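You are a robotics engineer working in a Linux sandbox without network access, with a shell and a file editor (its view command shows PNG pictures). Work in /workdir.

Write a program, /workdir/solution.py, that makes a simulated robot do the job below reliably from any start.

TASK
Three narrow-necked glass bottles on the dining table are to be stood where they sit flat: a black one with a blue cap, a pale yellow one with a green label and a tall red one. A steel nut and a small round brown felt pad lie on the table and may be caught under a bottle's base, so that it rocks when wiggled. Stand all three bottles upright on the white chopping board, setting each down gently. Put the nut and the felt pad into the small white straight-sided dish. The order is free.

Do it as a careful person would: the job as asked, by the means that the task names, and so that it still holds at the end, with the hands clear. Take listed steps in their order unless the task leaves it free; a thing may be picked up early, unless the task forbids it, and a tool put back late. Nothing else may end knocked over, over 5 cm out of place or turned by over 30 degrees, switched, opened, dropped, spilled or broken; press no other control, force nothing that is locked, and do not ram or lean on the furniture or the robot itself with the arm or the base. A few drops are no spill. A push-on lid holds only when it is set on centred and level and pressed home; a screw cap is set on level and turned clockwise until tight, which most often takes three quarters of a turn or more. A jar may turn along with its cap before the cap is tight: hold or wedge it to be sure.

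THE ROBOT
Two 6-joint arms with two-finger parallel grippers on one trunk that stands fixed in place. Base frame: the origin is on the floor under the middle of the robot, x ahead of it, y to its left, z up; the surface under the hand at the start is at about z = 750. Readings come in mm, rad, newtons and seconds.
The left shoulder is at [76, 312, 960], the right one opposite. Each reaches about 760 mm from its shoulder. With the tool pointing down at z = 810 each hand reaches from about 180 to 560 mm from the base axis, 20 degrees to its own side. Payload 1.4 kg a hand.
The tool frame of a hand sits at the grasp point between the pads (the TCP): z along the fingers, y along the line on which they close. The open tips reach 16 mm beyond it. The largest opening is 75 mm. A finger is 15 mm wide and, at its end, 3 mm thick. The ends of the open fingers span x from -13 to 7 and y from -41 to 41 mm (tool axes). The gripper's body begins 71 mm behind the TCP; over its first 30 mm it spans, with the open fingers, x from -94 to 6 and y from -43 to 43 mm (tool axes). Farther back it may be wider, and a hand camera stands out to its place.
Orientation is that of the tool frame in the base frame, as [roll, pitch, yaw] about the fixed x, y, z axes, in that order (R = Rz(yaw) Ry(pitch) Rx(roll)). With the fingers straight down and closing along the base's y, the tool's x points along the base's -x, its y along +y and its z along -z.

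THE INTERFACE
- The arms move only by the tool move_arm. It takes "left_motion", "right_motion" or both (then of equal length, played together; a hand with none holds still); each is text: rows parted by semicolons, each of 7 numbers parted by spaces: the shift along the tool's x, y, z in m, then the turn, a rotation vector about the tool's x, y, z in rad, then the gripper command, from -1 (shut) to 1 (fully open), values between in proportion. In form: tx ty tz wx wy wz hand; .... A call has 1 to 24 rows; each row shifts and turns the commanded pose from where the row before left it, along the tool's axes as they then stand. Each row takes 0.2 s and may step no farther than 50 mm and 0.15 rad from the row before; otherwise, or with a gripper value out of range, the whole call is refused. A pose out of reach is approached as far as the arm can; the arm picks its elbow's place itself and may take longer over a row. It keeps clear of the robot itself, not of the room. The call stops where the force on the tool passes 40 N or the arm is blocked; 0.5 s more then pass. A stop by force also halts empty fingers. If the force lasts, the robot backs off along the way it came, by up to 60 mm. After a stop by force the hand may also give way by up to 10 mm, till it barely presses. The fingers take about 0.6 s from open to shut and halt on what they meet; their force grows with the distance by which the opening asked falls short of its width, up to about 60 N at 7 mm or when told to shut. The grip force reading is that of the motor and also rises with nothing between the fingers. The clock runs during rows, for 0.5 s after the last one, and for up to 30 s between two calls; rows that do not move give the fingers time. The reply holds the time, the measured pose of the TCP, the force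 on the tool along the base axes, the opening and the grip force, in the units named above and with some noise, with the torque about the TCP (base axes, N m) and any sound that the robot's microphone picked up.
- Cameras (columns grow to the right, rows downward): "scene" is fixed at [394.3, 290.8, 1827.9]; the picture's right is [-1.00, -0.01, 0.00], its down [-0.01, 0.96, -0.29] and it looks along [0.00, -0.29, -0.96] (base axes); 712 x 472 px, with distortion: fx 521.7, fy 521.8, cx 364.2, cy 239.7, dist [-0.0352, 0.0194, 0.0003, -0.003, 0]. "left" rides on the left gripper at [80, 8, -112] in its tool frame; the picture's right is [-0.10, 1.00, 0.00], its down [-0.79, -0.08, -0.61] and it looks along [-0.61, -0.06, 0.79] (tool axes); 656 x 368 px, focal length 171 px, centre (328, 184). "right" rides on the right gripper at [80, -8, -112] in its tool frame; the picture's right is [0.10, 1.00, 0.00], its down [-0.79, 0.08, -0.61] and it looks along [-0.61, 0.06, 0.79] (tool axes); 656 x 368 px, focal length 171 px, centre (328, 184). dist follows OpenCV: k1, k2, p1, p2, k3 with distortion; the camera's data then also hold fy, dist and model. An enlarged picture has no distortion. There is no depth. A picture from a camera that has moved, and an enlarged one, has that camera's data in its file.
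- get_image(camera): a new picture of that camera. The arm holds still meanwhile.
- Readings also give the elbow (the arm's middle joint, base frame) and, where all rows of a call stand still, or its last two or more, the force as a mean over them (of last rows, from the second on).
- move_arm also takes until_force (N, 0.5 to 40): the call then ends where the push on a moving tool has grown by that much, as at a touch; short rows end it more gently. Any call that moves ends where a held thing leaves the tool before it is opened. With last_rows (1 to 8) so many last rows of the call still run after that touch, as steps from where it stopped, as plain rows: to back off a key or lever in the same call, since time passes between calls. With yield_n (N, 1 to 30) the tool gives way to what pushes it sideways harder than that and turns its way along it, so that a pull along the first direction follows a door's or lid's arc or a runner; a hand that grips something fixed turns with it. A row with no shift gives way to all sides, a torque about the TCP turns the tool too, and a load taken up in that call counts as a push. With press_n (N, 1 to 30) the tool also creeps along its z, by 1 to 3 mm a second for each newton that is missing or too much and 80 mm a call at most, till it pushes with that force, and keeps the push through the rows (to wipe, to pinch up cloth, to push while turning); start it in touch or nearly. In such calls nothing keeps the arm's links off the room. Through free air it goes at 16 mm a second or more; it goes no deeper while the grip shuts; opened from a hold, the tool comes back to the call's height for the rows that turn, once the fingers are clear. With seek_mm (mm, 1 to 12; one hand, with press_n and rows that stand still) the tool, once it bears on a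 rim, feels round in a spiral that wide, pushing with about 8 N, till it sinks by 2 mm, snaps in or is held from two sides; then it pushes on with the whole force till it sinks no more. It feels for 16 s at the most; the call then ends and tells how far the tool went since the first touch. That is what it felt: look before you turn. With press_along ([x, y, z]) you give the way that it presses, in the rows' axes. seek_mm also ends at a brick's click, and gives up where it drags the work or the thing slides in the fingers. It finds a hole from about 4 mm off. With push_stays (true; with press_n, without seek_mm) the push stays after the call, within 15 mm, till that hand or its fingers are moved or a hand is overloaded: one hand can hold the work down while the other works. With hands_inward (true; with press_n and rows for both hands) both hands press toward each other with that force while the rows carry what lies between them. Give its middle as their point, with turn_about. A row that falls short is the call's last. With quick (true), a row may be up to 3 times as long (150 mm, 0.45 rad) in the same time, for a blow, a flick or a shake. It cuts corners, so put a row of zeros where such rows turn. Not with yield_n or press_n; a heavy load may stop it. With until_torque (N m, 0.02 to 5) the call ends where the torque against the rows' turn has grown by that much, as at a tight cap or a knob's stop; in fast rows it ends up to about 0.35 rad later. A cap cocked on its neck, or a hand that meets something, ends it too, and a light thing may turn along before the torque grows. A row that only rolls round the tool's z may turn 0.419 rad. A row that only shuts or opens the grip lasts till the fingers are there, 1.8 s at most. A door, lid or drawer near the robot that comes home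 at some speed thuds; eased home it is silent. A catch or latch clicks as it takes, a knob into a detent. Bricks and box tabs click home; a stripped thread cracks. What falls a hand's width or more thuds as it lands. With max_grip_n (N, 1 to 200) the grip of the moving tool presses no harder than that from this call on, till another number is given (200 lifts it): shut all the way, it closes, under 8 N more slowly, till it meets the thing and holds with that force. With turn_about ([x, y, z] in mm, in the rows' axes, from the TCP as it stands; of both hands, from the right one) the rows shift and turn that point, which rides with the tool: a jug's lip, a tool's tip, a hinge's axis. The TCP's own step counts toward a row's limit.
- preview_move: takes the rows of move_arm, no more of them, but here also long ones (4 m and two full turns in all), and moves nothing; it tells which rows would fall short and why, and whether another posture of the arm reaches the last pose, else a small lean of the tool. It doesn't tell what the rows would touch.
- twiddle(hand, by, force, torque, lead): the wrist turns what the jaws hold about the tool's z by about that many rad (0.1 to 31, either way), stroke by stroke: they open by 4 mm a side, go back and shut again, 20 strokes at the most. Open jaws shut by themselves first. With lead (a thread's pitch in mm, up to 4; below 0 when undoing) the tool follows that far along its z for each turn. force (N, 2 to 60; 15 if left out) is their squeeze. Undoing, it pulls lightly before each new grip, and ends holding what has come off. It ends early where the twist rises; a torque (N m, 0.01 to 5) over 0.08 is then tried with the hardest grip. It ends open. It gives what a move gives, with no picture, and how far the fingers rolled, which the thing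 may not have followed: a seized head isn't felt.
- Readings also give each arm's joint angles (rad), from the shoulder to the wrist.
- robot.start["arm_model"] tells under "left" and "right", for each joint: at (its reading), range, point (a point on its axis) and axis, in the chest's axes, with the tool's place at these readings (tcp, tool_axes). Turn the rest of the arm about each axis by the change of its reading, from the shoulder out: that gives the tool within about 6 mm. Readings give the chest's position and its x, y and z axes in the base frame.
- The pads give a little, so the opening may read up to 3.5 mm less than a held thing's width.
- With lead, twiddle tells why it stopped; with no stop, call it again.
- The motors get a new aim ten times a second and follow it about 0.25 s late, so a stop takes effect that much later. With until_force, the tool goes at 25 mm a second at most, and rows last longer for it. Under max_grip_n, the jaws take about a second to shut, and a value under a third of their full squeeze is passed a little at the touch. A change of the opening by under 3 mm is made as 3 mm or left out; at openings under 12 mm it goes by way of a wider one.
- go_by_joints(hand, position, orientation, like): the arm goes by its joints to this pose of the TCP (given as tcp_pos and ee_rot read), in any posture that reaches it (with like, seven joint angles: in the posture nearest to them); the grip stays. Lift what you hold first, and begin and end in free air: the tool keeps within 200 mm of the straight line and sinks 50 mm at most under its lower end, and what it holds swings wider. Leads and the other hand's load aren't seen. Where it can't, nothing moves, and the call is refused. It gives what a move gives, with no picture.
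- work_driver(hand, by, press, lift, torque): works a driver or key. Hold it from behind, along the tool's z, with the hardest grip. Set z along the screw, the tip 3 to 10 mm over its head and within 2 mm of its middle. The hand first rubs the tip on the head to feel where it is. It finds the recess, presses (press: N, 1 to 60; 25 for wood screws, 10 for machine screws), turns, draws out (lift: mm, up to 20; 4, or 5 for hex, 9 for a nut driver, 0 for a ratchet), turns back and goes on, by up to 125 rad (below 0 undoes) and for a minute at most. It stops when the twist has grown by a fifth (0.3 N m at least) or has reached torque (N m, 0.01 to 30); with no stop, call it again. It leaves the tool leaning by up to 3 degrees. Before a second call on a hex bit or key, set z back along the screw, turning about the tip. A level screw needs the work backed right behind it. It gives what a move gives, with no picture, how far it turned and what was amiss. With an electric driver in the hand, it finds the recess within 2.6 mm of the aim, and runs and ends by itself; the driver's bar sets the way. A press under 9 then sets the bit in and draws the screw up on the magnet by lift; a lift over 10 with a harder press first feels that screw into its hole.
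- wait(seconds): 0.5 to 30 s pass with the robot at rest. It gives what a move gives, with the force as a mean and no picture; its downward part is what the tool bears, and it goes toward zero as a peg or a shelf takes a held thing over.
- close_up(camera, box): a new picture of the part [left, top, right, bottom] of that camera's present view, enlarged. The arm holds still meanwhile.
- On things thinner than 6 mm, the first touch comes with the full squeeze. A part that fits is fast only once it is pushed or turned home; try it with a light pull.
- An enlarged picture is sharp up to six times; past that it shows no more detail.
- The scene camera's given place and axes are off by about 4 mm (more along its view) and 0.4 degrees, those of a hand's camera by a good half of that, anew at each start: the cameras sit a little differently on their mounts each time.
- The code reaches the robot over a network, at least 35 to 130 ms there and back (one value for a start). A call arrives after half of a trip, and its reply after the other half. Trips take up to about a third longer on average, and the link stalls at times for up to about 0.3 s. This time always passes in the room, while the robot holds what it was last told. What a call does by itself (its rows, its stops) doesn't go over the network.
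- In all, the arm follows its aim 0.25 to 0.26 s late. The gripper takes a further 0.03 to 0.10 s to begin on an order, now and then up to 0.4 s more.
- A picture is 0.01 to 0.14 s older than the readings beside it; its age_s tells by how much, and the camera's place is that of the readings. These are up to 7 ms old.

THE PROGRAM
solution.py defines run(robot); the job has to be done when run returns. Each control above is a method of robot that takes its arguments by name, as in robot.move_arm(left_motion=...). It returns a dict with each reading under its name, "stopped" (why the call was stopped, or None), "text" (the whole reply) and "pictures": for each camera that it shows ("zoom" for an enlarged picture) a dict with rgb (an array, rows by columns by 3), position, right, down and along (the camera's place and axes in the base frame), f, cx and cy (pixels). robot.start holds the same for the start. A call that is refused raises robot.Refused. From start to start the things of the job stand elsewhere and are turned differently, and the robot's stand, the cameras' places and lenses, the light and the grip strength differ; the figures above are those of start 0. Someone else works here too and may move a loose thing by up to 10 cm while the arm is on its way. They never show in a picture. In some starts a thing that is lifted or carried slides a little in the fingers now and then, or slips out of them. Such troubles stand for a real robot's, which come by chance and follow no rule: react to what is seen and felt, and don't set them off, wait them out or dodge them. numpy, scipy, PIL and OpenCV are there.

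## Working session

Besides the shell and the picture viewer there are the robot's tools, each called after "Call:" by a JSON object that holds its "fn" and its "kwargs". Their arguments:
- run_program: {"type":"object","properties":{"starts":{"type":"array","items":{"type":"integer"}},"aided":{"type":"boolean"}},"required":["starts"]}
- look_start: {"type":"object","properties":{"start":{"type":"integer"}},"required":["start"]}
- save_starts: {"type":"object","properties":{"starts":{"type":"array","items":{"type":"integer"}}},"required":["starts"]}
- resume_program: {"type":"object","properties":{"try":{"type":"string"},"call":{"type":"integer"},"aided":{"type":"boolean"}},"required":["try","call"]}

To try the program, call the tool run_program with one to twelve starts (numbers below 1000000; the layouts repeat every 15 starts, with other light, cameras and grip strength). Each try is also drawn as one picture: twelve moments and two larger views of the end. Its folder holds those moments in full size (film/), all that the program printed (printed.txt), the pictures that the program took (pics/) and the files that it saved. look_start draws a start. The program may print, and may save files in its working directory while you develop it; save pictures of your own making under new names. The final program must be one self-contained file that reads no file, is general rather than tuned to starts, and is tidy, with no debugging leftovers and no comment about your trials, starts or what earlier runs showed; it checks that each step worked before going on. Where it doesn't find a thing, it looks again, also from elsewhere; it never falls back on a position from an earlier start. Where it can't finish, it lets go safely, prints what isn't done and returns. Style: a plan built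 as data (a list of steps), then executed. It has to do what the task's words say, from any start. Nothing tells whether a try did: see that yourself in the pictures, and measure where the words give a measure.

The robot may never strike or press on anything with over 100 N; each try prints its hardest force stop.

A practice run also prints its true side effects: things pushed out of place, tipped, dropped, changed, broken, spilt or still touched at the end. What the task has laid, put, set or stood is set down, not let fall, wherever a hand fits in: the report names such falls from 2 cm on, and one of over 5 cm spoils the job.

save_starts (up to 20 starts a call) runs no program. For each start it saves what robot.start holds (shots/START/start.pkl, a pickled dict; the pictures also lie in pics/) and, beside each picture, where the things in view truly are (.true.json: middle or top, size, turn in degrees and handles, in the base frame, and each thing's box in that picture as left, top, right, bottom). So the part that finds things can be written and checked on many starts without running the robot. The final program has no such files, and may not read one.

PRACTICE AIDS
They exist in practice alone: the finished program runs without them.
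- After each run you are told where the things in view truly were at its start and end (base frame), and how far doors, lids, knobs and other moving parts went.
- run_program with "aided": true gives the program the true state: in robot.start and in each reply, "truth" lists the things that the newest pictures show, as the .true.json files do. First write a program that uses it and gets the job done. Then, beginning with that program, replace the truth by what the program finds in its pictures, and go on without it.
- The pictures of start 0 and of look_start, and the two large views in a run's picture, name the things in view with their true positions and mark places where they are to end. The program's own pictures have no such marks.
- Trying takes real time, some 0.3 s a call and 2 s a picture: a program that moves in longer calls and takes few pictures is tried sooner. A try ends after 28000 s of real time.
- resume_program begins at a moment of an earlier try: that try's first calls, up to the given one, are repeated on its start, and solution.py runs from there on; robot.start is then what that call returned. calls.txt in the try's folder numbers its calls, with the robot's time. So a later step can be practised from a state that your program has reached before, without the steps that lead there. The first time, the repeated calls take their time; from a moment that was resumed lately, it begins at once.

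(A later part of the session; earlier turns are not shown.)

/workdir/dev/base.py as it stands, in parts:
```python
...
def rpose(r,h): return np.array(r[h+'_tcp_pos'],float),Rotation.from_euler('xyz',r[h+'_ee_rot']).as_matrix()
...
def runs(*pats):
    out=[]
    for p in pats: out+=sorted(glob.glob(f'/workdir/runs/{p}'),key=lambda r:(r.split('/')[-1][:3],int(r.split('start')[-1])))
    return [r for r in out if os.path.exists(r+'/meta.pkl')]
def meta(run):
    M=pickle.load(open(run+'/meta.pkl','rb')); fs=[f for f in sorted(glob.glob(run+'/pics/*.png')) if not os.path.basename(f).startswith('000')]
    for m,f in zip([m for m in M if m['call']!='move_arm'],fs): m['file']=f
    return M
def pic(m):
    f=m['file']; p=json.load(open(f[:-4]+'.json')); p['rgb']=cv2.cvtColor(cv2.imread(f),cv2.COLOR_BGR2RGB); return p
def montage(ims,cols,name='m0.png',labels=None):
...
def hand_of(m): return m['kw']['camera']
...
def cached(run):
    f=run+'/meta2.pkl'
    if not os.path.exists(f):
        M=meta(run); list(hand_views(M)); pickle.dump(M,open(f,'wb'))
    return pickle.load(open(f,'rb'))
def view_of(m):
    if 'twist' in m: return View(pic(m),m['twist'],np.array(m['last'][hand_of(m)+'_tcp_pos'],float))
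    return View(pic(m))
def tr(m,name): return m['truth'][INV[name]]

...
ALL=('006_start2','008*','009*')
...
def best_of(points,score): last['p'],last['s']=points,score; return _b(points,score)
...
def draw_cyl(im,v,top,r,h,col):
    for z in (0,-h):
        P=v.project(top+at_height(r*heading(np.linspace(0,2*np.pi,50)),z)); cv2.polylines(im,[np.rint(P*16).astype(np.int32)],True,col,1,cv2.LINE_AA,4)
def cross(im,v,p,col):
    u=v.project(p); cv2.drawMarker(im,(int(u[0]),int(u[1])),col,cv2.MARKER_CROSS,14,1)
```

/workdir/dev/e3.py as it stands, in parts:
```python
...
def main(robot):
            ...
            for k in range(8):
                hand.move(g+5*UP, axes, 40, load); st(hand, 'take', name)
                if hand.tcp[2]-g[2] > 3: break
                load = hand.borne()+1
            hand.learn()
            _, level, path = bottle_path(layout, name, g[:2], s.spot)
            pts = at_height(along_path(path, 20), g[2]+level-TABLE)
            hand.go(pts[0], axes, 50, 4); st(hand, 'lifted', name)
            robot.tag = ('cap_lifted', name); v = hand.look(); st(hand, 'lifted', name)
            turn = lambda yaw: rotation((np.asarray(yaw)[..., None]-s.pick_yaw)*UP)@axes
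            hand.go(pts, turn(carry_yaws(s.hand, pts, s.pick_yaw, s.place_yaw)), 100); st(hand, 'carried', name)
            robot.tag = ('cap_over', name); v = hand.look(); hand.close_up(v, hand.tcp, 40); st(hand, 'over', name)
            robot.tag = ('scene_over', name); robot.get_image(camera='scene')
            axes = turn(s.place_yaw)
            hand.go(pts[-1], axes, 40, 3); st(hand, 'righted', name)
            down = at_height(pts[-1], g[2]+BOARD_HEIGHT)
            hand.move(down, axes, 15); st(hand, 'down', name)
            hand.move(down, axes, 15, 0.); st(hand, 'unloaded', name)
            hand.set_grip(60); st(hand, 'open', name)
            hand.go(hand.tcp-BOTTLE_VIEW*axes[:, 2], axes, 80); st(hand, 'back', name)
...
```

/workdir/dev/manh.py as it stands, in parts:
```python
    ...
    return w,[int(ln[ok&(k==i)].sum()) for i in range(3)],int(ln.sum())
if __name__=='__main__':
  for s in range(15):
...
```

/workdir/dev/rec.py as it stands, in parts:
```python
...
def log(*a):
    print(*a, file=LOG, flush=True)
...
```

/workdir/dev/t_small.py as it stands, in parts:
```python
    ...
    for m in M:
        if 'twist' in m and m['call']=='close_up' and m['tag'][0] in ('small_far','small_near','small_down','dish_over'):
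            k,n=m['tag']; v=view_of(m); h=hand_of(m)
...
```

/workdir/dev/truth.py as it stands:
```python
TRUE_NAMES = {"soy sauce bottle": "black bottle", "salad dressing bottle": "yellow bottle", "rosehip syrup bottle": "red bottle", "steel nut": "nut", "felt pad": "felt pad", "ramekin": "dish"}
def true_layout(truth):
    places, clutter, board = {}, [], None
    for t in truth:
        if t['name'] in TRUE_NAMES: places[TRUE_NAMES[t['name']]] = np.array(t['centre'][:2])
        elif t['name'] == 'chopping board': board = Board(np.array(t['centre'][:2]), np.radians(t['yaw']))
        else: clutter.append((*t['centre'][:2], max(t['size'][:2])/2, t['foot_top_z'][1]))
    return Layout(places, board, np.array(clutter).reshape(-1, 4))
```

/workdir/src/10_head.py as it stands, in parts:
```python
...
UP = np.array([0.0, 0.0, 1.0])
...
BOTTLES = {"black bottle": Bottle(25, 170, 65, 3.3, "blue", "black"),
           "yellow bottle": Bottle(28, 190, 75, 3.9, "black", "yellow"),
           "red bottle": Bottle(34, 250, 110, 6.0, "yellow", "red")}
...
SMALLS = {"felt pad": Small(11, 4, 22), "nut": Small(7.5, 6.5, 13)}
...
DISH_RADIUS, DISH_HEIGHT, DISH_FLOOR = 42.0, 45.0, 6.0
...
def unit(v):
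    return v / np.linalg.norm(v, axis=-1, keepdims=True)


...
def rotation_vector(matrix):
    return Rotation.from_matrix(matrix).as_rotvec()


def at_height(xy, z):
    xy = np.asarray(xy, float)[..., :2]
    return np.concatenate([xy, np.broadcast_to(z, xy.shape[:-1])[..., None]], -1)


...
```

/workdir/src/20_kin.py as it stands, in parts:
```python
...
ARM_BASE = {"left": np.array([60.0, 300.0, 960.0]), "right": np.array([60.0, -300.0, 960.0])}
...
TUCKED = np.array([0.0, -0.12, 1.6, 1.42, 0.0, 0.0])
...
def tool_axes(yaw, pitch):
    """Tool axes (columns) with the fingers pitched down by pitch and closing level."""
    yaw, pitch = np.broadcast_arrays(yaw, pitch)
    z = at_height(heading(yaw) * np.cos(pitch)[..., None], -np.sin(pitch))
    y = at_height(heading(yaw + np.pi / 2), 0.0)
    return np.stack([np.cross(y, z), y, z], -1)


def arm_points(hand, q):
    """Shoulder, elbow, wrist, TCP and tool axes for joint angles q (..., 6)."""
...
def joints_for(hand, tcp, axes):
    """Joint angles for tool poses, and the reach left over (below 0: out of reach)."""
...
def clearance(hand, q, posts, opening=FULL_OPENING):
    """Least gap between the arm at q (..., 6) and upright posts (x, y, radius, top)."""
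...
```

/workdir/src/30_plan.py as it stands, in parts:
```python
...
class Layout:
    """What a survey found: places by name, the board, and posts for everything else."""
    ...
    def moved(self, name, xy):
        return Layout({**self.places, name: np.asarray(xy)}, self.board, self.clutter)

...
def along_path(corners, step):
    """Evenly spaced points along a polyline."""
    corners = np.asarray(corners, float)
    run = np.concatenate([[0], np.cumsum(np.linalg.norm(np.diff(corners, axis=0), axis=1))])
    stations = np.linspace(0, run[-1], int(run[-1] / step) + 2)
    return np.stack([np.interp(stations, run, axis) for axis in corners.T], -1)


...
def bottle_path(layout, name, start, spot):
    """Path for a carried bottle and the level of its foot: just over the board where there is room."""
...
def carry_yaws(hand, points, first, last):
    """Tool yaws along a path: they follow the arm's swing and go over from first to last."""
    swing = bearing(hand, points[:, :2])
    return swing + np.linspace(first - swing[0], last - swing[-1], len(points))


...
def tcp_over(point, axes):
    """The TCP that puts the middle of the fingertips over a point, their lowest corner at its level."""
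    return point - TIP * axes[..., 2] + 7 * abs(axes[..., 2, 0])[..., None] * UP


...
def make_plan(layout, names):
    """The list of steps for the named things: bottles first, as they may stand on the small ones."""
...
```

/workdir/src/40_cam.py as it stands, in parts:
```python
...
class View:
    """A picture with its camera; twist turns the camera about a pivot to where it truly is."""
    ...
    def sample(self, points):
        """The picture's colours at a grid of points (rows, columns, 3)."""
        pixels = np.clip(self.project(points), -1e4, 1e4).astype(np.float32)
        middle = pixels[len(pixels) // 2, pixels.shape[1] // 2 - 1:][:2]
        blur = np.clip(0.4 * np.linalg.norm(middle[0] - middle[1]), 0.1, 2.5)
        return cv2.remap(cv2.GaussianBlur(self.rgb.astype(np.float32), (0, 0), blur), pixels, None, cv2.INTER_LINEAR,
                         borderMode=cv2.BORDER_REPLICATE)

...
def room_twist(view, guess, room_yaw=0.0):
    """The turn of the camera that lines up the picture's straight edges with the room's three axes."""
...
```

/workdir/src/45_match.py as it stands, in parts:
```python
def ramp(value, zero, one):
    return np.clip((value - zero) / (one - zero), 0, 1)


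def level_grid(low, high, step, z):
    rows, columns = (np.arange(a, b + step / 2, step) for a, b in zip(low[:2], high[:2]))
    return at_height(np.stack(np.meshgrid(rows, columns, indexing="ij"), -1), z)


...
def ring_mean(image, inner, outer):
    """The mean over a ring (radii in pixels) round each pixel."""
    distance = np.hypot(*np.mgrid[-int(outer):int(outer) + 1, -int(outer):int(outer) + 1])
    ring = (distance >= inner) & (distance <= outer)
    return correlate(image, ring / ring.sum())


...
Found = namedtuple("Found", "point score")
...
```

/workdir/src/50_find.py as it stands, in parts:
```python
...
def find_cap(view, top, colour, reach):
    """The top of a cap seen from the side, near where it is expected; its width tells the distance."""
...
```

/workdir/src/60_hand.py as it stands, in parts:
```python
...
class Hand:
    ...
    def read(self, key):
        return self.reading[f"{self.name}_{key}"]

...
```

```bash
cd /workdir && for f in runs/00[89]*/log.txt; do if grep -q STOP $f; then echo "== $f"; grep -B4 -A4 STOP $f | cut -c1-175; fi; done; python3 - <<'E'
import pickle
M=pickle.load(open('/workdir/runs/009_start12/meta.pkl','rb'))
for m in M[-5:]: print(m['n'],m['call'],{k:m['last'][k] for k in m['last'] if k.startswith('left') and ('open' in k or 'grasp' in k or 'force' in k or 'tcp' in k)},m['truth']['salad dressing bottle']['centre'])
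print(M[-1]['last'].keys())
E
```

```text
== runs/008_start1/log.txt
 19 at       [ 331.1 -327.2  924.5] err [ 1.1 -0.2  1.5] [ 0  0 -4  1  6  2] w 0.0 0.0 op 74.9 tw [0.1 2.2 1.3] | [ 330 -327  845] 0
 22 shut     [ 330.9 -327.4  924.8] err [ 0.9 -0.4  1.8] [ 0  0 -5  2  2  5] w 0.0 0.0 op 31.0 tw [0.1 2.4 2. ] | [ 330 -327  845] 0
 23 take     [ 331.8 -327.6  927.8] err [ 0.9 -0.2 -2. ] [ 1  5 -1 -4 -1  2] w 3.9 3.8 op 31.0 tw [0.1 2.4 2. ] | [ 330 -326  845] 0
 24 take     [ 331.8 -327.5  928.1] err [ 0.9 -0.1 -1.7] [ 2  4 -1 -3 -4  2] w 4.8 4.6 op 31.0 tw [0.1 2.4 2. ] | [ 330 -326  845] 1
   STOP 25 stopped in row 3 (left hand): the arm was blocked; the commanded pose is now the measured one
TROUBLE the left arm was stopped: stopped in row 3 (left hand): the arm was blocked; the commanded pose is now the measured one
 25 trouble  [ 333.6 -334.9  976.2] err [0. 0. 0.] [0 0 0 0 0 0] w 4.6 0.0 op 31.7 tw [0.1 2.4 2. ] | [ 327 -321  845] 0
real 49 {'move_arm': 36, 'get_image': 4, 'close_up': 6} calls 27
== runs/008_start6/log.txt
 19 at       [303.4 114.2 903.7] err [0.4 0.2 0.7] [-1 -1 -3  5  0  4] w 0.0 0.1 op 74.9 tw [-3.9 -1.8  1.3] | [303 114 835] 0
 22 shut     [302.8 116.4 906.1] err [-0.2  2.4  3.1] [ 3 -2 -7  2  0  6] w 0.0 -0.0 op 30.4 tw [-4.  -1.8  1.2] | [307 112 836] 3
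 23 take     [303.6 116.7 907.8] err [ 0.8  0.3 -3.3] [-1 10 -2 -5  0  0] w 3.3 3.2 op 30.4 tw [-4.  -1.8  1.2] | [306 112 836] 3
 24 take     [302.6 116.8 908.7] err [-0.2  0.4 -2.4] [ 0  7 -3  1  1  3] w 4.2 4.3 op 30.4 tw [-4.  -1.8  1.2] | [306 111 837] 3
   STOP 25 stopped in row 3 (right hand): the held thing left the tool; the commanded pose is now the measured one
TROUBLE the right arm was stopped: stopped in row 3 (right hand): the held thing left the tool; the commanded pose is now the measured one
 25 trouble  [310.7 130.2 944.1] err [ 0.  0. -0.] [0 0 0 0 0 0] w 5.3 0.0 op 0.0 tw [-4.  -1.8  1.2] | [304 114 835] 0
real 47 {'move_arm': 34, 'get_image': 4, 'close_up': 6} calls 27
== runs/008_start7/log.txt
 50 take     [ 514.6 -272.7  926.5] err [ 0.  -0.2 -2.5] [-1  6  0 -1  2 -2] w 4.7 4.7 op 30.2 tw [ 0.5  1.9 -6.4] | [ 511 -271  845] 1
 51 take     [ 517.  -272.9  932.2] err [ 2.4 -0.4  3.2] [  0  -1  -2 -12  -3  -1] w 5.7 5.1 op 30.2 tw [ 0.5  1.9 -6.4] | [ 515 -272  851] 0
 52 lifted   [ 516.4 -272.3  947.7] err [1.8 0.2 0.7] [  0   3   6 -23   1  -1] w 4.0 4.0 op 30.2 tw [ 0.5  1.9 -6.4] | [ 515 -271  866] 0
 53 lifted   [ 516.4 -272.3  947.7] err [1.8 0.2 0.7] [  0   3   6 -23   1  -1] w 4.0 4.0 op 30.2 tw [ 0.5  2.2 -7.3] | [ 515 -271  866] 0
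   STOP 54 stopped in row 7 (right hand): the held thing left the tool; the commanded pose is now the measured one
TROUBLE the right arm was stopped: stopped in row 7 (right hand): the held thing left the tool; the commanded pose is now the measured one
 54 trouble  [ 542.9 -176.2  984.5] err [-0.  0. -0.] [0 0 0 0 0 0] w 4.0 0.0 op 0.0 tw [ 0.5  2.2 -7.3] | [ 515 -233  845] 0
 57 trouble  [ 545.5 -175.7  992. ] err [2.6 0.5 7.5] [  2  -6  -6 -11  -6   2] w 0.0 -0.5 op 0.0 tw [ 0.1  2.1 -1.5] | [ 515 -233  845] 0
 59 trouble  [ 483.6 -197.1 1015.3] err [-0.1  0.9 -1.4] [ 5  2  5 -7 -9  2] w 0.0 -0.1 op 59.9 tw [ 0.1  2.1 -1.5] | [ 515 -233  845] 0
== runs/009_start11/log.txt
 50 take     [ 327.4 -306.   927.3] err [ 0.7  1.1 -2.5] [ 1  1  6 -3  3 -4] w 3.9 3.8 op 31.1 tw [-0.3 -2.2 -0.5] | [ 323 -307  846] 2
 51 take     [ 326.5 -307.2  930.5] err [-0.2 -0.1  0.7] [ 0  0 -2  2 -2 -2] w 4.8 4.9 op 31.1 tw [-0.3 -2.2 -0.5] | [ 323 -308  848] 2
 52 lifted   [ 329.  -310.3  948. ] err [ 2.3 -3.2  0.2] [  1   5   5 -30   2  -2] w 3.5 3.5 op 31.8 tw [-0.3 -2.2 -0.5] | [ 323 -305  846] 2
 53 lifted   [ 329.  -310.3  948. ] err [ 2.3 -3.2  0.2] [  1   5   5 -30   2  -2] w 3.5 3.5 op 31.8 tw [ 0.9 -1.9 -0.4] | [ 327 -303  845] 1
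   STOP 54 stopped in row 1 (left hand): the held thing left the tool; the commanded pose is now the measured one
TROUBLE the left arm was stopped: stopped in row 1 (left hand): the held thing left the tool; the commanded pose is now the measured one
 54 trouble  [ 332.4 -319.4  987.5] err [ 0.  0. -0.] [0 0 0 0 0 0] w 0.0 0.0 op 0.0 tw [ 0.9 -1.9 -0.4] | [ 325 -303  845] 0
 57 trouble  [ 332.4 -319.4  987.6] err [ 0.  -0.   0.1] [0 0 0 0 0 0] w 0.0 0.0 op 0.0 tw [-0.1 -2.2  2. ] | [ 325 -303  845] 0
 59 trouble  [ 305.  -262.1 1009.7] err [-0.2 -0.9 -5.6] [-1 10 -1  0 -1  1] w 0.0 0.0 op 59.6 tw [-0.1 -2.2  2. ] | [ 325 -303  845] 0
== runs/009_start14/log.txt
132 near     [ 306.6 -133.6  780. ] err [ 0.6  0.4 -1. ] [ 1  5 -2 -3 -2 -1] w 0.0 0.3 op 49.9 tw [-0.1 -0.2 -2.6] | [ 306 -134  752] 0
133 down     [ 306.6 -134.2  765.3] err [ 0.6 -0.2  6.3] [ -2 -18  -7  26   1  -3] w 0.0 -1.0 op 49.9 tw [-0.1 -0.2 -2.6] | [ 306 -134  752] 0
136 shut     [ 305.9 -134.2  765.2] err [-0.1 -0.2  6.2] [ -4 -17  -6  26   6  -4] w 0.0 -1.9 op 20.8 tw [-0.1 -0.3 -2.5] | [ 306 -134  752] 0
137 lifted   [ 305.6 -133.9  785.5] err [-0.4  0.1 -0.5] [-1  3 -1  1  3 -1] w 0.0 -0.3 op 20.8 tw [-0.1 -0.3 -2.5] | [ 306 -134  772] 0
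   STOP 141 stopped in row 14 (right hand): the held thing left the tool; the commanded pose is now the measured one
TROUBLE the right arm was stopped: stopped in row 14 (right hand): the held thing left the tool; the commanded pose is now the measured one
141 trouble  [326.9 -72.1 828.2] err [-0. -0.  0.] [0 0 0 0 0 0] w 0.0 0.0 op 0.0 tw [-0.1 -0.2 -2.7] | [331 -93 752] 180
144 trouble  [327.2 -72.5 828.3] err [ 0.3 -0.4  0.1] [-1  0  0  0  0  1] w 0.0 -0.0 op 0.0 tw [-0.3  0.3 -2.6] | [331 -93 752] 180
146 trouble  [315.5 -79.1 895.8] err [-0.7 -1.6 -1.5] [-2  3  2  2  1 -5] w 0.0 0.2 op 59.5 tw [-0.3  0.3 -2.6] | [331 -93 752] 180
== runs/009_start9/log.txt
162 view     [ 311.9 -103.8  838.1] err [-3.1 -0.8  2.1] [ -6 -12  12  -6  -3  -3] w 0.0 0.2 op 49.9 tw [-2.1 -3.  -1.6] | [ 315 -103  752] 0
166 near     [ 314.3 -101.8  782.3] err [-0.7  1.2  1.3] [ 0 -6  6  2  0 -2] w 0.0 -0.0 op 49.9 tw [-2.  -3.  -1.8] | [ 315 -103  752] 0
167 down     [ 314.8 -102.2  764.8] err [-0.2  0.8  5.8] [  1 -13   1  13   0   0] w 0.0 -0.5 op 49.9 tw [-2.  -3.  -1.8] | [ 315 -103  752] 0
170 shut     [ 315.6 -100.5  764.8] err [0.6 2.5 5.8] [  2 -15   6  10   6  -6] w 0.0 -1.6 op 17.7 tw [-2.  -3.  -1.7] | [ 319 -109  752] 0
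   STOP 171 stopped in row 3 (left hand): the held thing left the tool; the commanded pose is now the measured one
TROUBLE the left arm was stopped: stopped in row 3 (left hand): the held thing left the tool; the commanded pose is now the measured one
171 trouble  [ 314.8 -100.5  771.4] err [ 0. -0. -0.] [0 0 0 0 0 0] w 0.0 0.0 op 0.1 tw [-2.  -3.  -1.7] | [ 340 -102  752] 0
174 trouble  [ 314.7 -100.5  771.5] err [-0.1 -0.   0.1] [0 0 0 0 0 0] w 0.0 -0.0 op 0.1 tw [-2.  -3.1 -1.7] | [ 340 -102  752] 0
176 trouble  [313.3 -99.5 836.9] err [-0.9  2.3 -4.6] [1 8 3 2 0 1] w 0.0 0.2 op 60.3 tw [-2.  -3.1 -1.7] | [ 340 -102  752] 0
21 move_arm {'left_tcp_pos': [328.3, -260.2, 926.8], 'left_force': [1.4, -3.5, -5.8], 'left_opening': 30.9, 'left_grasp_force': 59.9} [326.0, -259.0, 845.0]
22 move_arm {'left_tcp_pos': [328.5, -260.2, 926.8], 'left_force': [0.9, -2.4, -4.9], 'left_opening': 30.9, 'left_grasp_force': 59.4} [326.0, -259.0, 845.0]
23 move_arm {'left_tcp_pos': [329.1, -260.1, 927.3], 'left_force': [0.6, -1.0, -7.2], 'left_opening': 30.9, 'left_grasp_force': 59.6} [326.0, -260.0, 845.0]
24 move_arm {'left_tcp_pos': [331.0, -263.2, 934.8], 'left_force': [1.0, -3.1, -6.6], 'left_opening': 30.9, 'left_grasp_force': 59.9} [329.0, -265.0, 853.0]
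25 move_arm {'left_tcp_pos': [333.1, -272.3, 975.6], 'left_force': [1.3, -0.5, -3.9], 'left_opening': 31.9, 'left_grasp_force': 0.0} [330.0, -264.0, 845.0]
dict_keys(['stopped', 'time', 'left_tcp_pos', 'left_ee_rot', 'left_force', 'left_torque', 'left_opening', 'left_grasp_force', 'left_joint angles', 'left_elbow', 'right_tcp_pos', 'right_ee_rot', 'right_force', 'right_torque', 'right_opening', 'right_grasp_force', 'right_joint angles', 'right_elbow', "left joints allow a turn about the tool's z of", 'chest position', 'chest axes'])
```

```bash
cd /workdir && cat dev/t_cap.py; ls -la /tmp/*.pkl; cat > dev/t.py <<'E'
exec(open('dev/base.py').read())
for run in runs(*ALL):
    M=cached(run); m=[m for m in M if m['tag']=='scene' and 'file' in m][0]
    p=pic(m); v0=View(p); T=room_twist(v0,np.eye(3)); 
    tw={h:np.degrees(np.mean([rotation_vector(x['twist'])[2] for x in M if 'twist' in x and hand_of(x)==h] or [0])) for h in ARM_BASE}
    print(run[-7:],np.degrees(rotation_vector(T)),v0.position,tr(m,'nut')['foot_top_z'],tr(m,'board')['foot_top_z'],tr(m,'red bottle')['foot_top_z'],np.array(m['last']['chest axes'])[0])
E
python3 dev/t.py
```

```text
exec(open('dev/base.py').read())
rng=np.random.default_rng(0); rows=[]; line=[]
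for run in runs(*ALL):
    M=cached(run); out=[]; prev=None
    for m in M:
        if 'twist' in m and m['call']=='close_up' and m['tag'][0] in ('cap_far','cap_near','cap_at'):
            n=m['tag'][1]; t=tr(m,n); top=at_height(t['centre'],t['foot_top_z'][1]); v=view_of(m); far=m['tag'][0]=='cap_far'
            f=find_cap(v,top+rng.normal(size=3)*[4,4,1] if far else prev,BOTTLES[n].cap_colour,40 if far else 15); prev=f.point
            d=unit(at_height(top-v.position,0)); e=f.point-top; h=hand_of(m)
            rows.append(dict(run=run,n=m['n'],hand=h,kind=m['tag'][0],name=n,score=f.score,e=e,loc=np.array([e@d,e@np.cross(UP,d),e[2]]),pose=rpose(m['last'],h),twist=m['twist']))
pickle.dump(rows,open('/tmp/cap.pkl','wb'))
A=np.array([r['loc'] for r in rows]).reshape(-1,3,3); S=np.array([r['score'] for r in rows]).reshape(-1,3)
print('scores',np.sort(S,0)[:4].T); print('far-near',(A[:,0]-A[:,1]).mean(0),(A[:,0]-A[:,1]).std(0),'at-near',(A[:,2]-A[:,1]).mean(0),(A[:,2]-A[:,1]).std(0),'near',A[:,1].mean(0),A[:,1].std(0))
for i in range(len(A)):
    if abs(A[i]-A[i,1]).max()>6: print(rows[3*i]['run'][-7:],rows[3*i]['n'],rows[3*i]['name'][:3],S[i],A[i].round().ravel())
-rw-r--r-- 1 agent agent 63249 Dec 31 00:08 /tmp/cap.pkl
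-rw-r--r-- 1 agent agent 66945 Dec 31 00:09 /tmp/small.pkl
_start2 [ 0.12 -0.07 -0.54] [ 551.9  172.3 1829.5] [750.0, 756.0] [750.0, 761.0] [750.0, 1000.0] [1. 0. 0.]
_start1 [-0.2  -0.19  0.02] [ 653.4  319.6 1842.2] [750.0, 756.0] [750.0, 761.0] [750.0, 1000.0] [1. 0. 0.]
_start3 [-0.06  0.15  0.14] [ 709.3    8.8 1732.7] [750.0, 756.0] [750.0, 761.0] [750.0, 1000.0] [1. 0. 0.]
_start4 [-0.06  0.32 -0.02] [ 438.4  346.4 2074.6] [750.0, 756.0] [750.0, 761.0] [750.0, 1000.0] [1. 0. 0.]
_start5 [-0.09 -0.16 -0.12] [ 702.  -501.7 2107. ] [750.0, 756.0] [750.0, 761.0] [750.0, 1000.0] [1. 0. 0.]
_start6 [-0.15 -0.12  0.29] [ 952.2  335.2 1482.9] [750.0, 756.0] [750.0, 761.0] [750.0, 1000.0] [1. 0. 0.]
_start7 [ 0.16  0.11 -0.11] [ 585.4  403.  2077.8] [750.0, 756.0] [750.0, 761.0] [750.0, 1000.0] [1. 0. 0.]
_start8 [ 0.39  0.46 -0.45] [ 436.2 -127.2 2134.8] [750.0, 756.0] [750.0, 761.0] [750.0, 1000.0] [1. 0. 0.]
_start9 [-0.31 -0.04  0.38] [ 619.6  140.5 1719.6] [750.0, 756.0] [750.0, 761.0] [750.0, 1000.0] [1. 0. 0.]
start10 [ 0.01  0.14 -0.13] [ 373.5 -185.3 1835.5] [750.0, 756.0] [750.0, 761.0] [750.0, 1000.0] [1. 0. 0.]
start11 [ 0.11 -0.04  0.04] [ 655.   168.6 1841.7] [750.0, 756.0] [750.0, 761.0] [750.0, 1000.0] [1. 0. 0.]
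start12 [-0.02  0.34 -0.47] [ 821.8  680.2 1483.1] [750.0, 756.0] [750.0, 761.0] [750.0, 1000.0] [1. 0. 0.]
start13 [ 0.34 -0.05  0.14] [ 454.9 -171.9 1781.7] [750.0, 756.0] [750.0, 761.0] [750.0, 1000.0] [1. 0. 0.]
start14 [-0.47 -0.4  -0.42] [ 187.2  317.9 1743.2] [750.0, 756.0] [750.0, 761.0] [750.0, 1000.0] [1. 0. 0.]
start15 [-0.08  0.51  0.24] [ 366.   250.2 1833.9] [750.0, 756.0] [750.0, 761.0] [750.0, 1000.0] [1. 0. 0.]
start16 [ 0.37 -0.19 -0.49] [ 656.   216.5 1868.2] [750.0, 756.0] [750.0, 761.0] [750.0, 1000.0] [1. 0. 0.]
start21 [-0.16  0.09  0.06] [ 105.8 -324.2 2117.5] [750.0, 756.0] [750.0, 761.0] [750.0, 1000.0] [1. 0. 0.]
```

```bash
cd /workdir && cat > src/55_track.py <<'E'
# ---------------------------------------------------------------- where a hand truly is

JOINT_DOUBT = np.array([0.02, 0.02, 0.02, 0.03, 0.03, 0.03])  # rad by which a joint's reading may be off


def jacobians(hand, q):
    """How the TCP shifts and how the tool turns with each joint (one column a joint)."""
    tcp, axes = arm_points(hand, q + 1e-4 * np.vstack([np.zeros(6), np.eye(6)]))[3:]
    return (tcp[1:] - tcp[0]).T / 1e-4, rotation_vector(axes[1:] @ axes[0].T).T / 1e-4


class Estimate:
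    """A Kalman filter over the offsets of an arm's joint readings and the place of the thing at hand."""

    def __init__(self):
        self.state = np.zeros(9)
        self.covariance = np.diag(np.concatenate([JOINT_DOUBT**2, np.zeros(3)]))

    @property
    def offsets(self):
        return self.state[:6]

    @property
    def target(self):
        return self.state[6:]

    def expect(self, point, spread):
        self.state = np.concatenate([self.offsets, point])
        self.covariance[6:] = self.covariance[:, 6:] = 0
        self.covariance[6:, 6:] = np.diag(np.square(spread))

    def loosen(self, angle):
        self.covariance[:6, :6] += angle**2 * np.eye(6)

    def update(self, misses, slopes, noises):
        """Take in measurements: by how much each misses its forecast, its slopes over the state, its noise."""
        before = self.state
        for miss, slope, noise in zip(misses, slopes, noises):
            miss -= slope @ (self.state - before)
            shared = self.covariance @ slope
            variance = max(slope @ shared + noise**2, miss**2 / 6)
            self.state = self.state + shared * miss / variance
            self.covariance = self.covariance - np.outer(shared, shared) / variance
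E
cat > dev/t_ekf.py <<'E'
exec(open('dev/base.py').read()); exec(open('src/55_track.py').read())
import sys
caps={(r['run'],r['n']):r for r in pickle.load(open('/tmp/cap.pkl','rb'))}
data=[(run,cached(run)) for run in runs(*ALL)]
def replay(doubt=None,loose=.002,tn=(.005,.005,.025),cn=(1.5,1.5,7),k=0.65,verbose=False):
    global JOINT_DOUBT
    if doubt is not None: JOINT_DOUBT=np.array(doubt)
    rng=np.random.default_rng(0); out={'far':[],'near':[],'at':[],'lifted':[],'over':[],'naive':[],'res':[],'tw':[]}; offs=[]
    for run,M in data:
        E={h:Estimate() for h in ARM_BASE}; held={}
        for m in M:
            if 'twist' not in m: continue
            h=hand_of(m); e=E[h]; p,R=rpose(m['last'],h); q=joints_for(h,p,R)[0]; kind,name=m['tag']
            pose=lambda: arm_points(h,q+e.offsets)[3:]
            if m['call']=='get_image':
                if kind in('small_down','trouble'): continue
                e.loosen(loose)
                Jt,Jw=jacobians(h,q+e.offsets); miss=rotation_vector(m['twist']@R@pose()[1].T); out['tw'].append(np.degrees(miss))
                e.update(miss,np.c_[Jw,np.zeros((3,3))],tn)
                if kind in('cap_lifted','cap_over') and name in held:
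                    t=tr(m,name); top=at_height(t['centre'],t['foot_top_z'][1])
                    loc,p0,top0=held[name]
                    if t['foot_top_z'][0]<753: continue
                    pred=pose()[0]+pose()[1]@loc-k*BOTTLES[name].weight*1.25*UP
                    # the truth's centre is the bottle's middle: use z, and xy only roughly
                    out[kind[4:]].append(top-pred)
                    if kind=='cap_over': out['naive'].append(top-(top0+p-p0))
                    if verbose and abs(top-pred)[2]>5: print(run[-7:],m['n'],kind,name,top-pred)
            elif (run,m['n']) in caps:
                c=caps[run,m['n']]; t=tr(m,name); top=at_height(t['centre'],t['foot_top_z'][1])
                if kind=='cap_far': e.expect(top+rng.normal(size=3)*[3,3,0],[4,4,1])
                if c['score']<.6: continue
                local=(top+c['e']-p)@(m['twist']@R); tcp,axes=pose(); found=tcp+axes@local
                cam=tcp+axes@np.array([80,8 if h=='left' else -8,-112]); ray=unit(found-cam); side=unit(np.cross(ray,UP)); dirs=np.array([side,np.cross(ray,side),ray])
                Jt,Jw=jacobians(h,q+e.offsets); J=Jt+np.cross(Jw.T,found-tcp).T
                out[kind[4:]].append(dirs@(e.target-found))
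                e.update(dirs@(e.target-found),dirs@np.c_[J,-np.eye(3)],cn)
                tcp,axes=pose(); held[name]=((e.target-tcp)@axes,p,top)
                if kind=='cap_near': out['res'].append(dirs@(e.target-tcp-axes@local))
        offs+=[e.offsets for e in E.values() if e.offsets.any()]
    for key,v in out.items(): v=np.array(v); print(f'{key:7s}',len(v),'mean',v.mean(0),'std',v.std(0),'max',abs(v).max(0))
    print('offsets',np.mean(offs,0)*1000,np.std(offs,0)*1000)
if __name__=='__main__':
    replay(verbose=True)
    for kw in (dict(loose=.001),dict(loose=.004)): print(kw); replay(**kw)
E
python3 dev/t_ekf.py
```

```text
_start7 28 cap_over black bottle [-2.86  6.97  7.49]
_start9 27 cap_lifted black bottle [-20.23 -71.19  34.8 ]
_start9 29 cap_over black bottle [-52.48 -34.75  41.27]
_start9 53 cap_lifted yellow bottle [-72.55   6.32  37.15]
_start9 55 cap_over yellow bottle [-62.19 -40.81  43.25]
start14 31 cap_over black bottle [3.4  3.51 6.72]
start14 61 cap_over yellow bottle [-6.09  0.82  7.07]
start15 55 cap_over yellow bottle [-8.53 -3.8   6.07]
start16 33 cap_over yellow bottle [ 2.08 -2.93  7.62]
start21 27 cap_over black bottle [-4.36 -1.78  6.6 ]
start21 55 cap_over yellow bottle [-0.89 -8.71  6.31]
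far     47 mean [ 1.44 -1.22 -2.62] std [7.17 2.96 7.51] max [25.53  5.56 21.76]
near    45 mean [0.33 1.66 0.02] std [1.95 1.36 7.47] max [ 4.46  4.42 30.19]
at      45 mean [-0.17 -0.26 -0.66] std [1.24 1.4  4.06] max [ 3.36  3.86 12.23]
lifted  43 mean [-3.64 -1.78  3.42] std [11.56 10.97  7.33] max [72.55 71.19 37.15]
over    42 mean [-3.52 -2.34  4.77] std [12.81  8.51  8.75] max [62.19 40.81 43.25]
naive   42 mean [-3.31 -2.   -0.31] std [10.91  9.79  9.78] max [64.5 60.3 41.6]
res     45 mean [ 0.12  0.58 -0.34] std [0.7  0.48 6.06] max [ 1.64  1.42 25.17]
tw      392 mean [-0.11 -0.04  0.16] std [0.72 0.75 1.4 ] max [5.83 5.75 7.92]
offsets [-3.67  0.78 -1.01  5.55 -0.03 -8.77] [ 9.15 12.42  8.49 26.08 26.01 40.07]
{'loose': 0.001}
far     47 mean [ 1.39 -1.38 -2.68] std [7.22 3.26 7.53] max [25.51  7.49 21.76]
near    45 mean [ 0.31  1.47 -0.13] std [1.93 1.53 7.54] max [ 4.44  4.36 30.02]
at      45 mean [-0.17 -0.32 -0.88] std [1.19 1.42 4.06] max [ 3.36  3.89 12.45]
lifted  43 mean [-3.95 -1.65  2.91] std [11.55 11.03  7.3 ] max [72.76 71.4  37.11]
over    42 mean [-3.79 -2.13  4.12] std [12.91  8.37  8.76] max [63.32 39.76 42.67]
naive   42 mean [-3.31 -2.   -0.31] std [10.91  9.79  9.78] max [64.5 60.3 41.6]
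res     45 mean [ 0.12  0.6  -0.58] std [0.81 0.65 6.12] max [ 1.78  1.63 24.46]
tw      392 mean [-0.11 -0.05  0.17] std [0.72 0.76 1.4 ] max [5.83 5.75 7.85]
offsets [-3.98  2.23 -2.64  5.63  0.04 -8.99] [ 9.92 12.09  9.29 26.03 25.51 39.9 ]
{'loose': 0.004}
far     47 mean [ 1.46 -0.95 -2.63] std [7.17 2.7  7.47] max [25.6   5.61 21.73]
near    45 mean [0.39 1.73 0.21] std [2.04 1.31 7.45] max [ 4.55  4.45 30.55]
at      45 mean [-0.15 -0.29 -0.33] std [1.4  1.45 4.  ] max [ 3.99  3.71 11.89]
lifted  43 mean [-3.38 -1.96  4.23] std [11.47 10.96  7.54] max [71.82 71.22 38.74]
over    42 mean [-3.37 -2.63  5.43] std [12.56  8.88  8.99] max [60.21 42.54 45.71]
naive   42 mean [-3.31 -2.   -0.31] std [10.91  9.79  9.78] max [64.5 60.3 41.6]
res     45 mean [ 0.1   0.44 -0.  ] std [0.47 0.35 6.05] max [ 1.27  1.12 26.23]
tw      392 mean [-0.11 -0.03  0.14] std [0.72 0.75 1.4 ] max [5.83 5.75 8.01]
offsets [-2.83 -0.29  1.12  4.94 -0.23 -8.18] [ 8.53 13.48  8.24 25.97 26.88 40.46]
```

```bash
cd /workdir && python3 - <<'E'
s=open('dev/t_ekf.py').read()
s=s.replace("                if c['score']<.6: continue\n","                tcp,axes=pose(); held[name]=((e.target-tcp)@axes,p,top)\n                if c['score']<.6: continue\n")
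s=s[:s.index("if __name__")]+"""
D=[.01,.013,.01,.027,.027,.04]
replay(D,k=.2,verbose=True)
for kw in (dict(loose=.001),dict(tn=(.003,.003,.02)),dict(tn=(.01,.01,.03))): print(kw); replay(k=.2,**kw)
"""
open('dev/t_ekf.py','w').write(s)
E
python3 dev/t_ekf.py | grep -v "^offsets\|^res"
```

```text
_start7 28 cap_over black bottle [-1.62  6.66  5.4 ]
_start7 104 cap_over red bottle [-4.94  4.13 -5.12]
_start9 29 cap_over black bottle [10.85 -7.25  5.67]
start11 107 cap_lifted red bottle [-2.36 -1.47 -6.91]
start16 33 cap_over yellow bottle [ 0.75 -2.4   5.11]
far     47 mean [ 1.67 -0.98 -2.66] std [6.55 2.69 7.7 ] max [22.56  6.23 22.83]
near    45 mean [ 0.67  1.62 -0.07] std [2.68 1.31 7.82] max [12.6   4.24 30.67]
at      45 mean [ 0.05 -0.2  -0.65] std [1.22 1.32 4.38] max [ 3.06  3.38 14.72]
lifted  43 mean [-1.2  -0.99 -0.62] std [5.19 3.24 1.45] max [19.78 14.47  6.91]
over    42 mean [-0.63 -1.71  0.63] std [5.06 4.15 2.74] max [14.62 16.39  5.67]
naive   42 mean [-0.73 -0.68 -2.21] std [3.28 3.83 3.65] max [ 9.2 15.5  9.9]
tw      392 mean [-0.1  -0.05  0.16] std [0.72 0.75 1.4 ] max [5.83 5.75 7.98]
{'loose': 0.001}
far     47 mean [ 1.66 -1.18 -2.65] std [6.58 3.04 7.74] max [22.52  8.11 22.85]
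near    45 mean [ 0.65  1.38 -0.11] std [2.66 1.57 7.87] max [12.56  4.51 30.5 ]
at      45 mean [ 0.07 -0.24 -0.77] std [1.2  1.33 4.37] max [ 3.39  3.09 14.84]
lifted  43 mean [-1.42 -0.93 -1.1 ] std [5.2  3.24 1.52] max [19.65 14.46  7.35]
over    42 mean [-0.81 -1.59 -0.06] std [5.04 4.08 3.05] max [14.65 16.03  6.78]
naive   42 mean [-0.73 -0.68 -2.21] std [3.28 3.83 3.65] max [ 9.2 15.5  9.9]
tw      392 mean [-0.1  -0.06  0.17] std [0.72 0.76 1.4 ] max [5.83 5.75 7.88]
{'tn': (0.003, 0.003, 0.02)}
far     47 mean [ 1.75 -0.96 -2.65] std [6.68 2.68 7.77] max [23.78  6.44 22.95]
near    45 mean [ 0.73  1.63 -0.08] std [3.01 1.28 7.85] max [15.77  4.53 30.84]
at      45 mean [ 0.1  -0.21 -0.66] std [1.5  1.31 4.4 ] max [ 6.51  3.52 14.87]
lifted  43 mean [-1.11 -1.04 -0.  ] std [5.2  3.26 1.37] max [19.41 14.14  5.87]
over    42 mean [-0.53 -1.79  1.26] std [5.11 4.2  2.41] max [14.87 16.33  5.58]
naive   42 mean [-0.73 -0.68 -2.21] std [3.28 3.83 3.65] max [ 9.2 15.5  9.9]
tw      392 mean [-0.1  -0.05  0.14] std [0.72 0.75 1.37] max [5.83 5.75 7.87]
{'tn': (0.01, 0.01, 0.03)}
far     47 mean [ 1.56 -1.12 -2.66] std [6.46 3.02 7.57] max [21.13  7.22 22.31]
near    45 mean [ 0.6   1.59 -0.08] std [2.33 1.4  7.74] max [ 8.34  4.54 30.45]
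at      45 mean [ 0.06 -0.25 -0.61] std [1.15 1.35 4.33] max [ 3.09  3.29 14.22]
lifted  43 mean [-1.35 -0.93 -1.18] std [5.18 3.27 1.57] max [20.23 14.91  7.8 ]
over    42 mean [-0.84 -1.62 -0.17] std [4.98 4.07 3.22] max [14.41 15.94  7.04]
naive   42 mean [-0.73 -0.68 -2.21] std [3.28 3.83 3.65] max [ 9.2 15.5  9.9]
tw      392 mean [-0.11 -0.05  0.19] std [0.72 0.75 1.43] max [5.83 5.75 8.17]
```

```bash
cd /workdir && cat > dev/t.py <<'E'
exec(open('dev/base.py').read())
print(arm_points('left',TUCKED)[3], arm_points('left',np.r_[1.25,TUCKED[1:]])[3])
seen={}
for run in runs(*ALL):
    M=cached(run); m=[m for m in M if m['tag']=='scene' and 'file' in m][0]
    T=list(m['truth'].values()); L=true_layout(T); C=L.clutter
    for t in T:
        if t['name'] not in TRUE_NAMES: seen[t['name']]=(max(t['size'][:2]),t['foot_top_z'][1]-750)
    L0=Layout(L.places,L.board,np.zeros((0,4))); out=[]; t0=time.time(); plan=make_plan(L0,[*BOTTLES,*SMALLS]); dt=time.time()-t0
    for s in plan:
        if s.name in BOTTLES:
            _,level,path=bottle_path(L0,s.name,L0.places[s.name],s.spot); pts=at_height(along_path(path,25),level+BOTTLES[s.name].height-17)
            ax=tool_axes(carry_yaws(s.hand,pts,s.pick_yaw,s.place_yaw),s.pitch)
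            P=np.vstack([pts-23*UP*(np.arange(len(pts))==0)[:,None],pts[0]-80*ax[0,:,2],pts[-1]-80*ax[-1,:,2]]); A=np.concatenate([ax,ax[:1],ax[-1:]])
            g=clearance(s.hand,joints_for(s.hand,P,A)[0],C).min(); b=(np.linalg.norm(pts[:,None,:2]-C[:,:2],axis=-1)-C[:,2]).min()-BOTTLES[s.name].radius
            out.append(f'{s.name[:3]} {g:.0f}/{b:.0f}'); L0=L0.moved(s.name,s.spot)
        else:
            ax=tool_axes(s.pick_yaw,s.pick_pitch); g=clearance(s.hand,joints_for(s.hand,tcp_over(at_height(L.places[s.name],750),ax),ax)[0],C,50)
            out.append(f'{s.name[:3]} {g:.0f}')
    print(run[-7:],' | '.join(out),round(dt,1),[round(s.cost) for s in plan])
print(seen)
E
python3 dev/t.py
```

```text
[ 301.68  300.   1060.21] [ 136.21  529.35 1060.21]
_start2 yel 373/365 | red 176/71 | bla 168/158 | fel 376 | nut 289 1.0 [9, 7, 6, 0, 0]
_start1 yel 270/289 | bla 174/169 | red 177/74 | fel 581 | nut 314 1.0 [12, 5, 5, 0, 0]Traceback (most recent call last):
  File "/workdir/dev/t.py", line 15, in <module>
    g=clearance(s.hand,joints_for(s.hand,P,A)[0],C).min(); b=(np.linalg.norm(pts[:,None,:2]-C[:,:2],axis=-1)-C[:,2]).min()-BOTTLES[s.name].radius
                                                             ~~~~~~~~~~~~~~~~~~~~~~~~~~~~~~~~~~~~~~~~~~~~~~~~~~~~~~~~~~~^^
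    return umr_minimum(a, axis, None, out, keepdims, initial, where)
ValueError: zero-size array to reduction operation minimum which has no identity
```

```bash
cd /workdir && sed -i 's/T=list(m\[.truth.\].values()); L=true_layout(T); C=L.clutter/T=list(M[-1]["truth"].values()); C=np.vstack([true_layout(T).clutter,[2000,0,1,760]]); L=true_layout(list(m["truth"].values()))/' dev/t.py && python3 dev/t.py
```

```text
[ 301.68  300.   1060.21] [ 136.21  529.35 1060.21]
_start2 yel 187/179 | red 176/71 | bla 168/158 | fel 223 | nut 289 1.1 [9, 7, 6, 0, 0]
_start1 yel 262/239 | bla 174/169 | red 177/74 | fel 78 | nut 314 1.0 [12, 5, 5, 0, 0]
_start3 yel 151/137 | bla 231/210 | red 174/65 | fel 247 | nut 279 1.0 [5, 5, 5, 0, 2]
_start4 yel 169/134 | red 175/67 | bla 249/232 | fel 301 | nut 59 1.0 [7, 6, 4, 1, 2]
_start5 yel 154/106 | red 130/60 | bla 248/232 | fel 197 | nut 178 1.0 [8, 7, 6, 1, 0]
_start6 bla 187/193 | yel 176/156 | red 170/91 | fel 226 | nut 234 1.1 [8, 6, 11, 0, 0]
_start7 bla 219/227 | red 172/56 | yel 144/104 | fel 283 | nut 103 1.1 [8, 8, 6, 4, 0]
_start8 bla 142/142 | yel 221/193 | red 192/109 | fel 159 | nut 73 1.1 [9, 5, 4, 0, 0]
_start9 bla 145/143 | yel 200/174 | red 187/89 | fel 324 | nut 225 1.0 [8, 7, 6, 5, 4]
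start10 yel 167/138 | bla 231/210 | red 145/56 | fel 94 | nut 301 1.0 [11, 3, 6, 0, 1]
start11 bla 121/103 | yel 198/168 | red 154/66 | fel 97 | nut 213 1.0 [8, 9, 5, 3, 19]
start12 yel 213/180 | red 206/129 | bla 95/60 | fel 320 | nut 138 0.9 [7, 7, 6, 0, 0]
start13 yel 187/158 | red 157/59 | bla 219/201 | fel 122 | nut 302 1.0 [7, 8, 6, 0, 2]
start14 bla 221/227 | yel 211/180 | red 202/126 | fel 234 | nut 193 1.1 [7, 8, 6, 5, 6]
start15 bla 145/127 | yel 237/217 | red 164/21 | fel 109 | nut 275 1.0 [5, 7, 7, 0, 3]
start16 yel 216/181 | bla 174/169 | red 177/74 | fel 78 | nut 314 1.0 [12, 5, 5, 0, 0]
start21 bla 187/193 | yel 176/156 | red 169/76 | fel 226 | nut 234 1.1 [8, 6, 11, 0, 0]
{'chopping board': (280.0, 11.0), 'used cereal bowl': (136.0, 59.0), 'egg cup': (47.0, 52.0), 'marmalade jar': (74.0, 100.0), 'used water glass': (72.0, 95.0), 'raspberry jam jar': (74.0, 100.0), 'used purple mug': (117.0, 92.0), 'used side plate': (190.0, 25.0)}
```

```bash
cd /workdir && cat > dev/t.py <<'E'
exec(open('dev/base.py').read())
ims=[];lab=[]
for run in runs(*ALL):
    M=cached(run); S=[m for m in M if m['tag']=='scene' and 'file' in m]
    d={n:round(float(np.linalg.norm(np.array(tr(M[-1],n)['centre'])-tr(S[0],n)['centre']))) for n in ('board','dish')}
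    print(run[-7:],d,end=' ')
    for m in M:
        if 'twist' in m and m['call']=='close_up' and m['tag'][0]=='dish_over':
            v=view_of(m); t=tr(m,'dish'); c=at_height(t['centre'],795)
            im=v.sample(level_grid(c-70,c+70,.7,795)); ims.append(255*(im/255)**.7); lab.append(run[-7:])
montage(ims[:24],8,labels=lab)
E
python3 dev/t.py
```

```text
_start2 {'board': 0, 'dish': 0} _start1 {'board': 0, 'dish': 0} _start3 {'board': 0, 'dish': 4} _start4 {'board': 0, 'dish': 0} _start5 {'board': 0, 'dish': 0} _start6 {'board': 0, 'dish': 0} _start7 {'board': 0, 'dish': 0} _start8 {'board': 0, 'dish': 2} _start9 {'board': 0, 'dish': 4} start10 {'board': 0, 'dish': 0} start11 {'board': 0, 'dish': 1} start12 {'board': 0, 'dish': 0} start13 {'board': 0, 'dish': 5} start14 {'board': 0, 'dish': 0} start15 {'board': 0, 'dish': 0} start16 {'board': 0, 'dish': 0} start21 {'board': 0, 'dish': 2} 
```

View /workdir/m0.png

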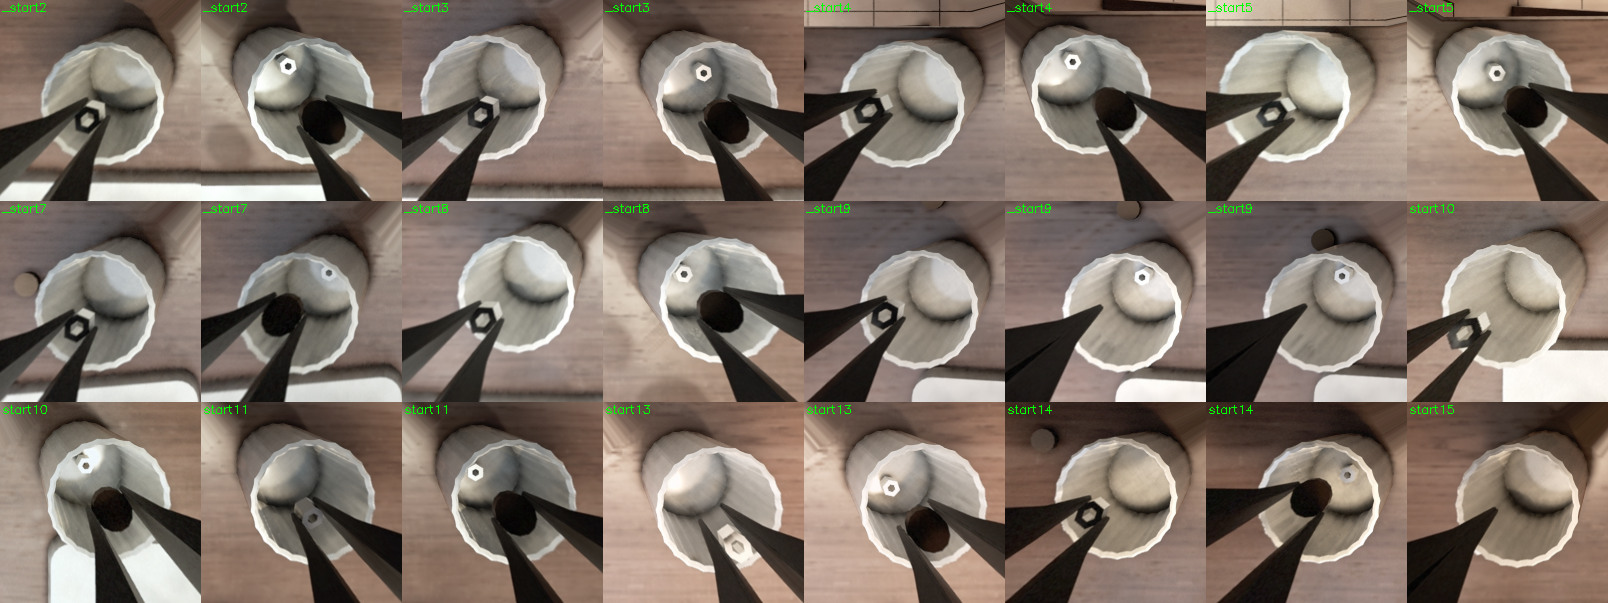

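```bash
cd /workdir && cat >> src/50_find.py <<'E'


def find_rim(view, centre, reach):
    """The dish from close by: its rim is a thin bright ring, whose size tells the distance."""
    step, radius = 0.5, DISH_RADIUS - 1.5
    points = level_grid(centre - reach - 50, centre + reach + 50, step, centre[2])
    brightness = cv2.GaussianBlur(np.log(view.sample(points).min(-1) + 12), (0, 0), 1.0)
    ridge = ramp(cv2.morphologyEx(brightness, cv2.MORPH_TOPHAT, np.ones((11, 11))), 0.03, 0.15)
    found = []
    for scale in np.arange(0.9, 1.11, 0.015):
        inner, rim, outer = (ring_mean(ridge, (r - 1) * scale / step, (r + 1) * scale / step) for r in radius + np.array([-4, 0, 4]))
        point, score = best_of(points, rim - (inner + outer) / 2)
        found.append(Found(view.position + (point - view.position) / scale, score))
    return max(found, key=lambda candidate: candidate.score)
E
cat > dev/t.py <<'E'
exec(open('dev/base.py').read())
rows=[];caps={(r['run'],r['n']):r for r in pickle.load(open('/tmp/cap.pkl','rb'))}; H=[]; ims=[];lab=[]
for run in runs(*ALL):
    M=cached(run)
    for m in M:
        if 'twist' in m and m['call']=='close_up' and m['tag'][0]=='dish_over':
            v=view_of(m); t=tr(m,'dish'); c=at_height(t['centre'],795); t0=time.time()
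            f=find_rim(v,c,30); F=find_rim(v,c+[0,130,0],30); rows.append([f.score,F.score,*(f.point-c),time.time()-t0])
        if 'twist' in m and m['call']=='close_up' and m['tag'][0]=='cap_at':
            n=m['tag'][1]; t=tr(m,n); p,R=rpose(m['last'],hand_of(m)); loc=(at_height(t['centre'],t['foot_top_z'][1])+caps[run,m['n']]['e']-p)@(m['twist']@R)
        if 'twist' in m and m['call']=='close_up' and m['tag'][0]=='cap_over':
            n=m['tag'][1]; v=view_of(m); p,R=rpose(m['last'],hand_of(m)); A=m['twist']@R; ex=p+A@(loc*[1,0,1])
            f=find_cap(v,ex,BOTTLES[n].cap_colour,15); ray=unit(f.point-v.position); z=v.position[2]+ray[2]/np.hypot(*ray[:2])*np.linalg.norm((ex-v.position)[:2])
            H.append([f.score,z-ex[2]]); im=np.clip(255*(v.rgb/255.)**.6,0,255).astype(np.uint8); draw_cyl(im,v,f.point,15.7,16.3,(255,0,0)); ims.append(cv2.resize(im[::-1,::-1],(260,146),interpolation=cv2.INTER_AREA)); lab.append(f'{run[-7:]} {f.score:.2f} {z-ex[2]:.0f}')
rows=np.array(rows); print(np.sort(rows[:,0])[:6],np.sort(rows[:,1])[-3:],rows.mean(0),rows.std(0)); H=np.array(H); print(np.sort(H[:,0])[:8],np.sort(H[:,1]).round(1))
o=np.argsort(H[:,0])[:12]; montage([ims[i] for i in o],6,labels=[lab[i] for i in o])
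E
python3 dev/t.py
```

```text
[0.55 0.59 0.59 0.59 0.6  0.61] [0.16 0.16 0.17] [ 0.67  0.11  2.35  2.79 -0.94  0.43] [0.05 0.03 4.33 7.02 3.22 0.01]
[0.14 0.37 0.43 0.43 0.44 0.6  0.76 0.76] [-7.8 -7.4 -5.9 -5.4 -5.2 -3.4 -2.4 -2.2 -2.2 -2.  -1.8 -1.8 -1.5 -1.4 -1.4 -1.2 -1.2 -1.  -1.  -1.  -1.  -0.6 -0.5 -0.4 -0.4 -0.4  0.   0.1  0.2  0.5  0.5  0.5  0.5  0.7  0.7  1.   1.
  1.8  1.9  3.2  3.6  3.9]
```

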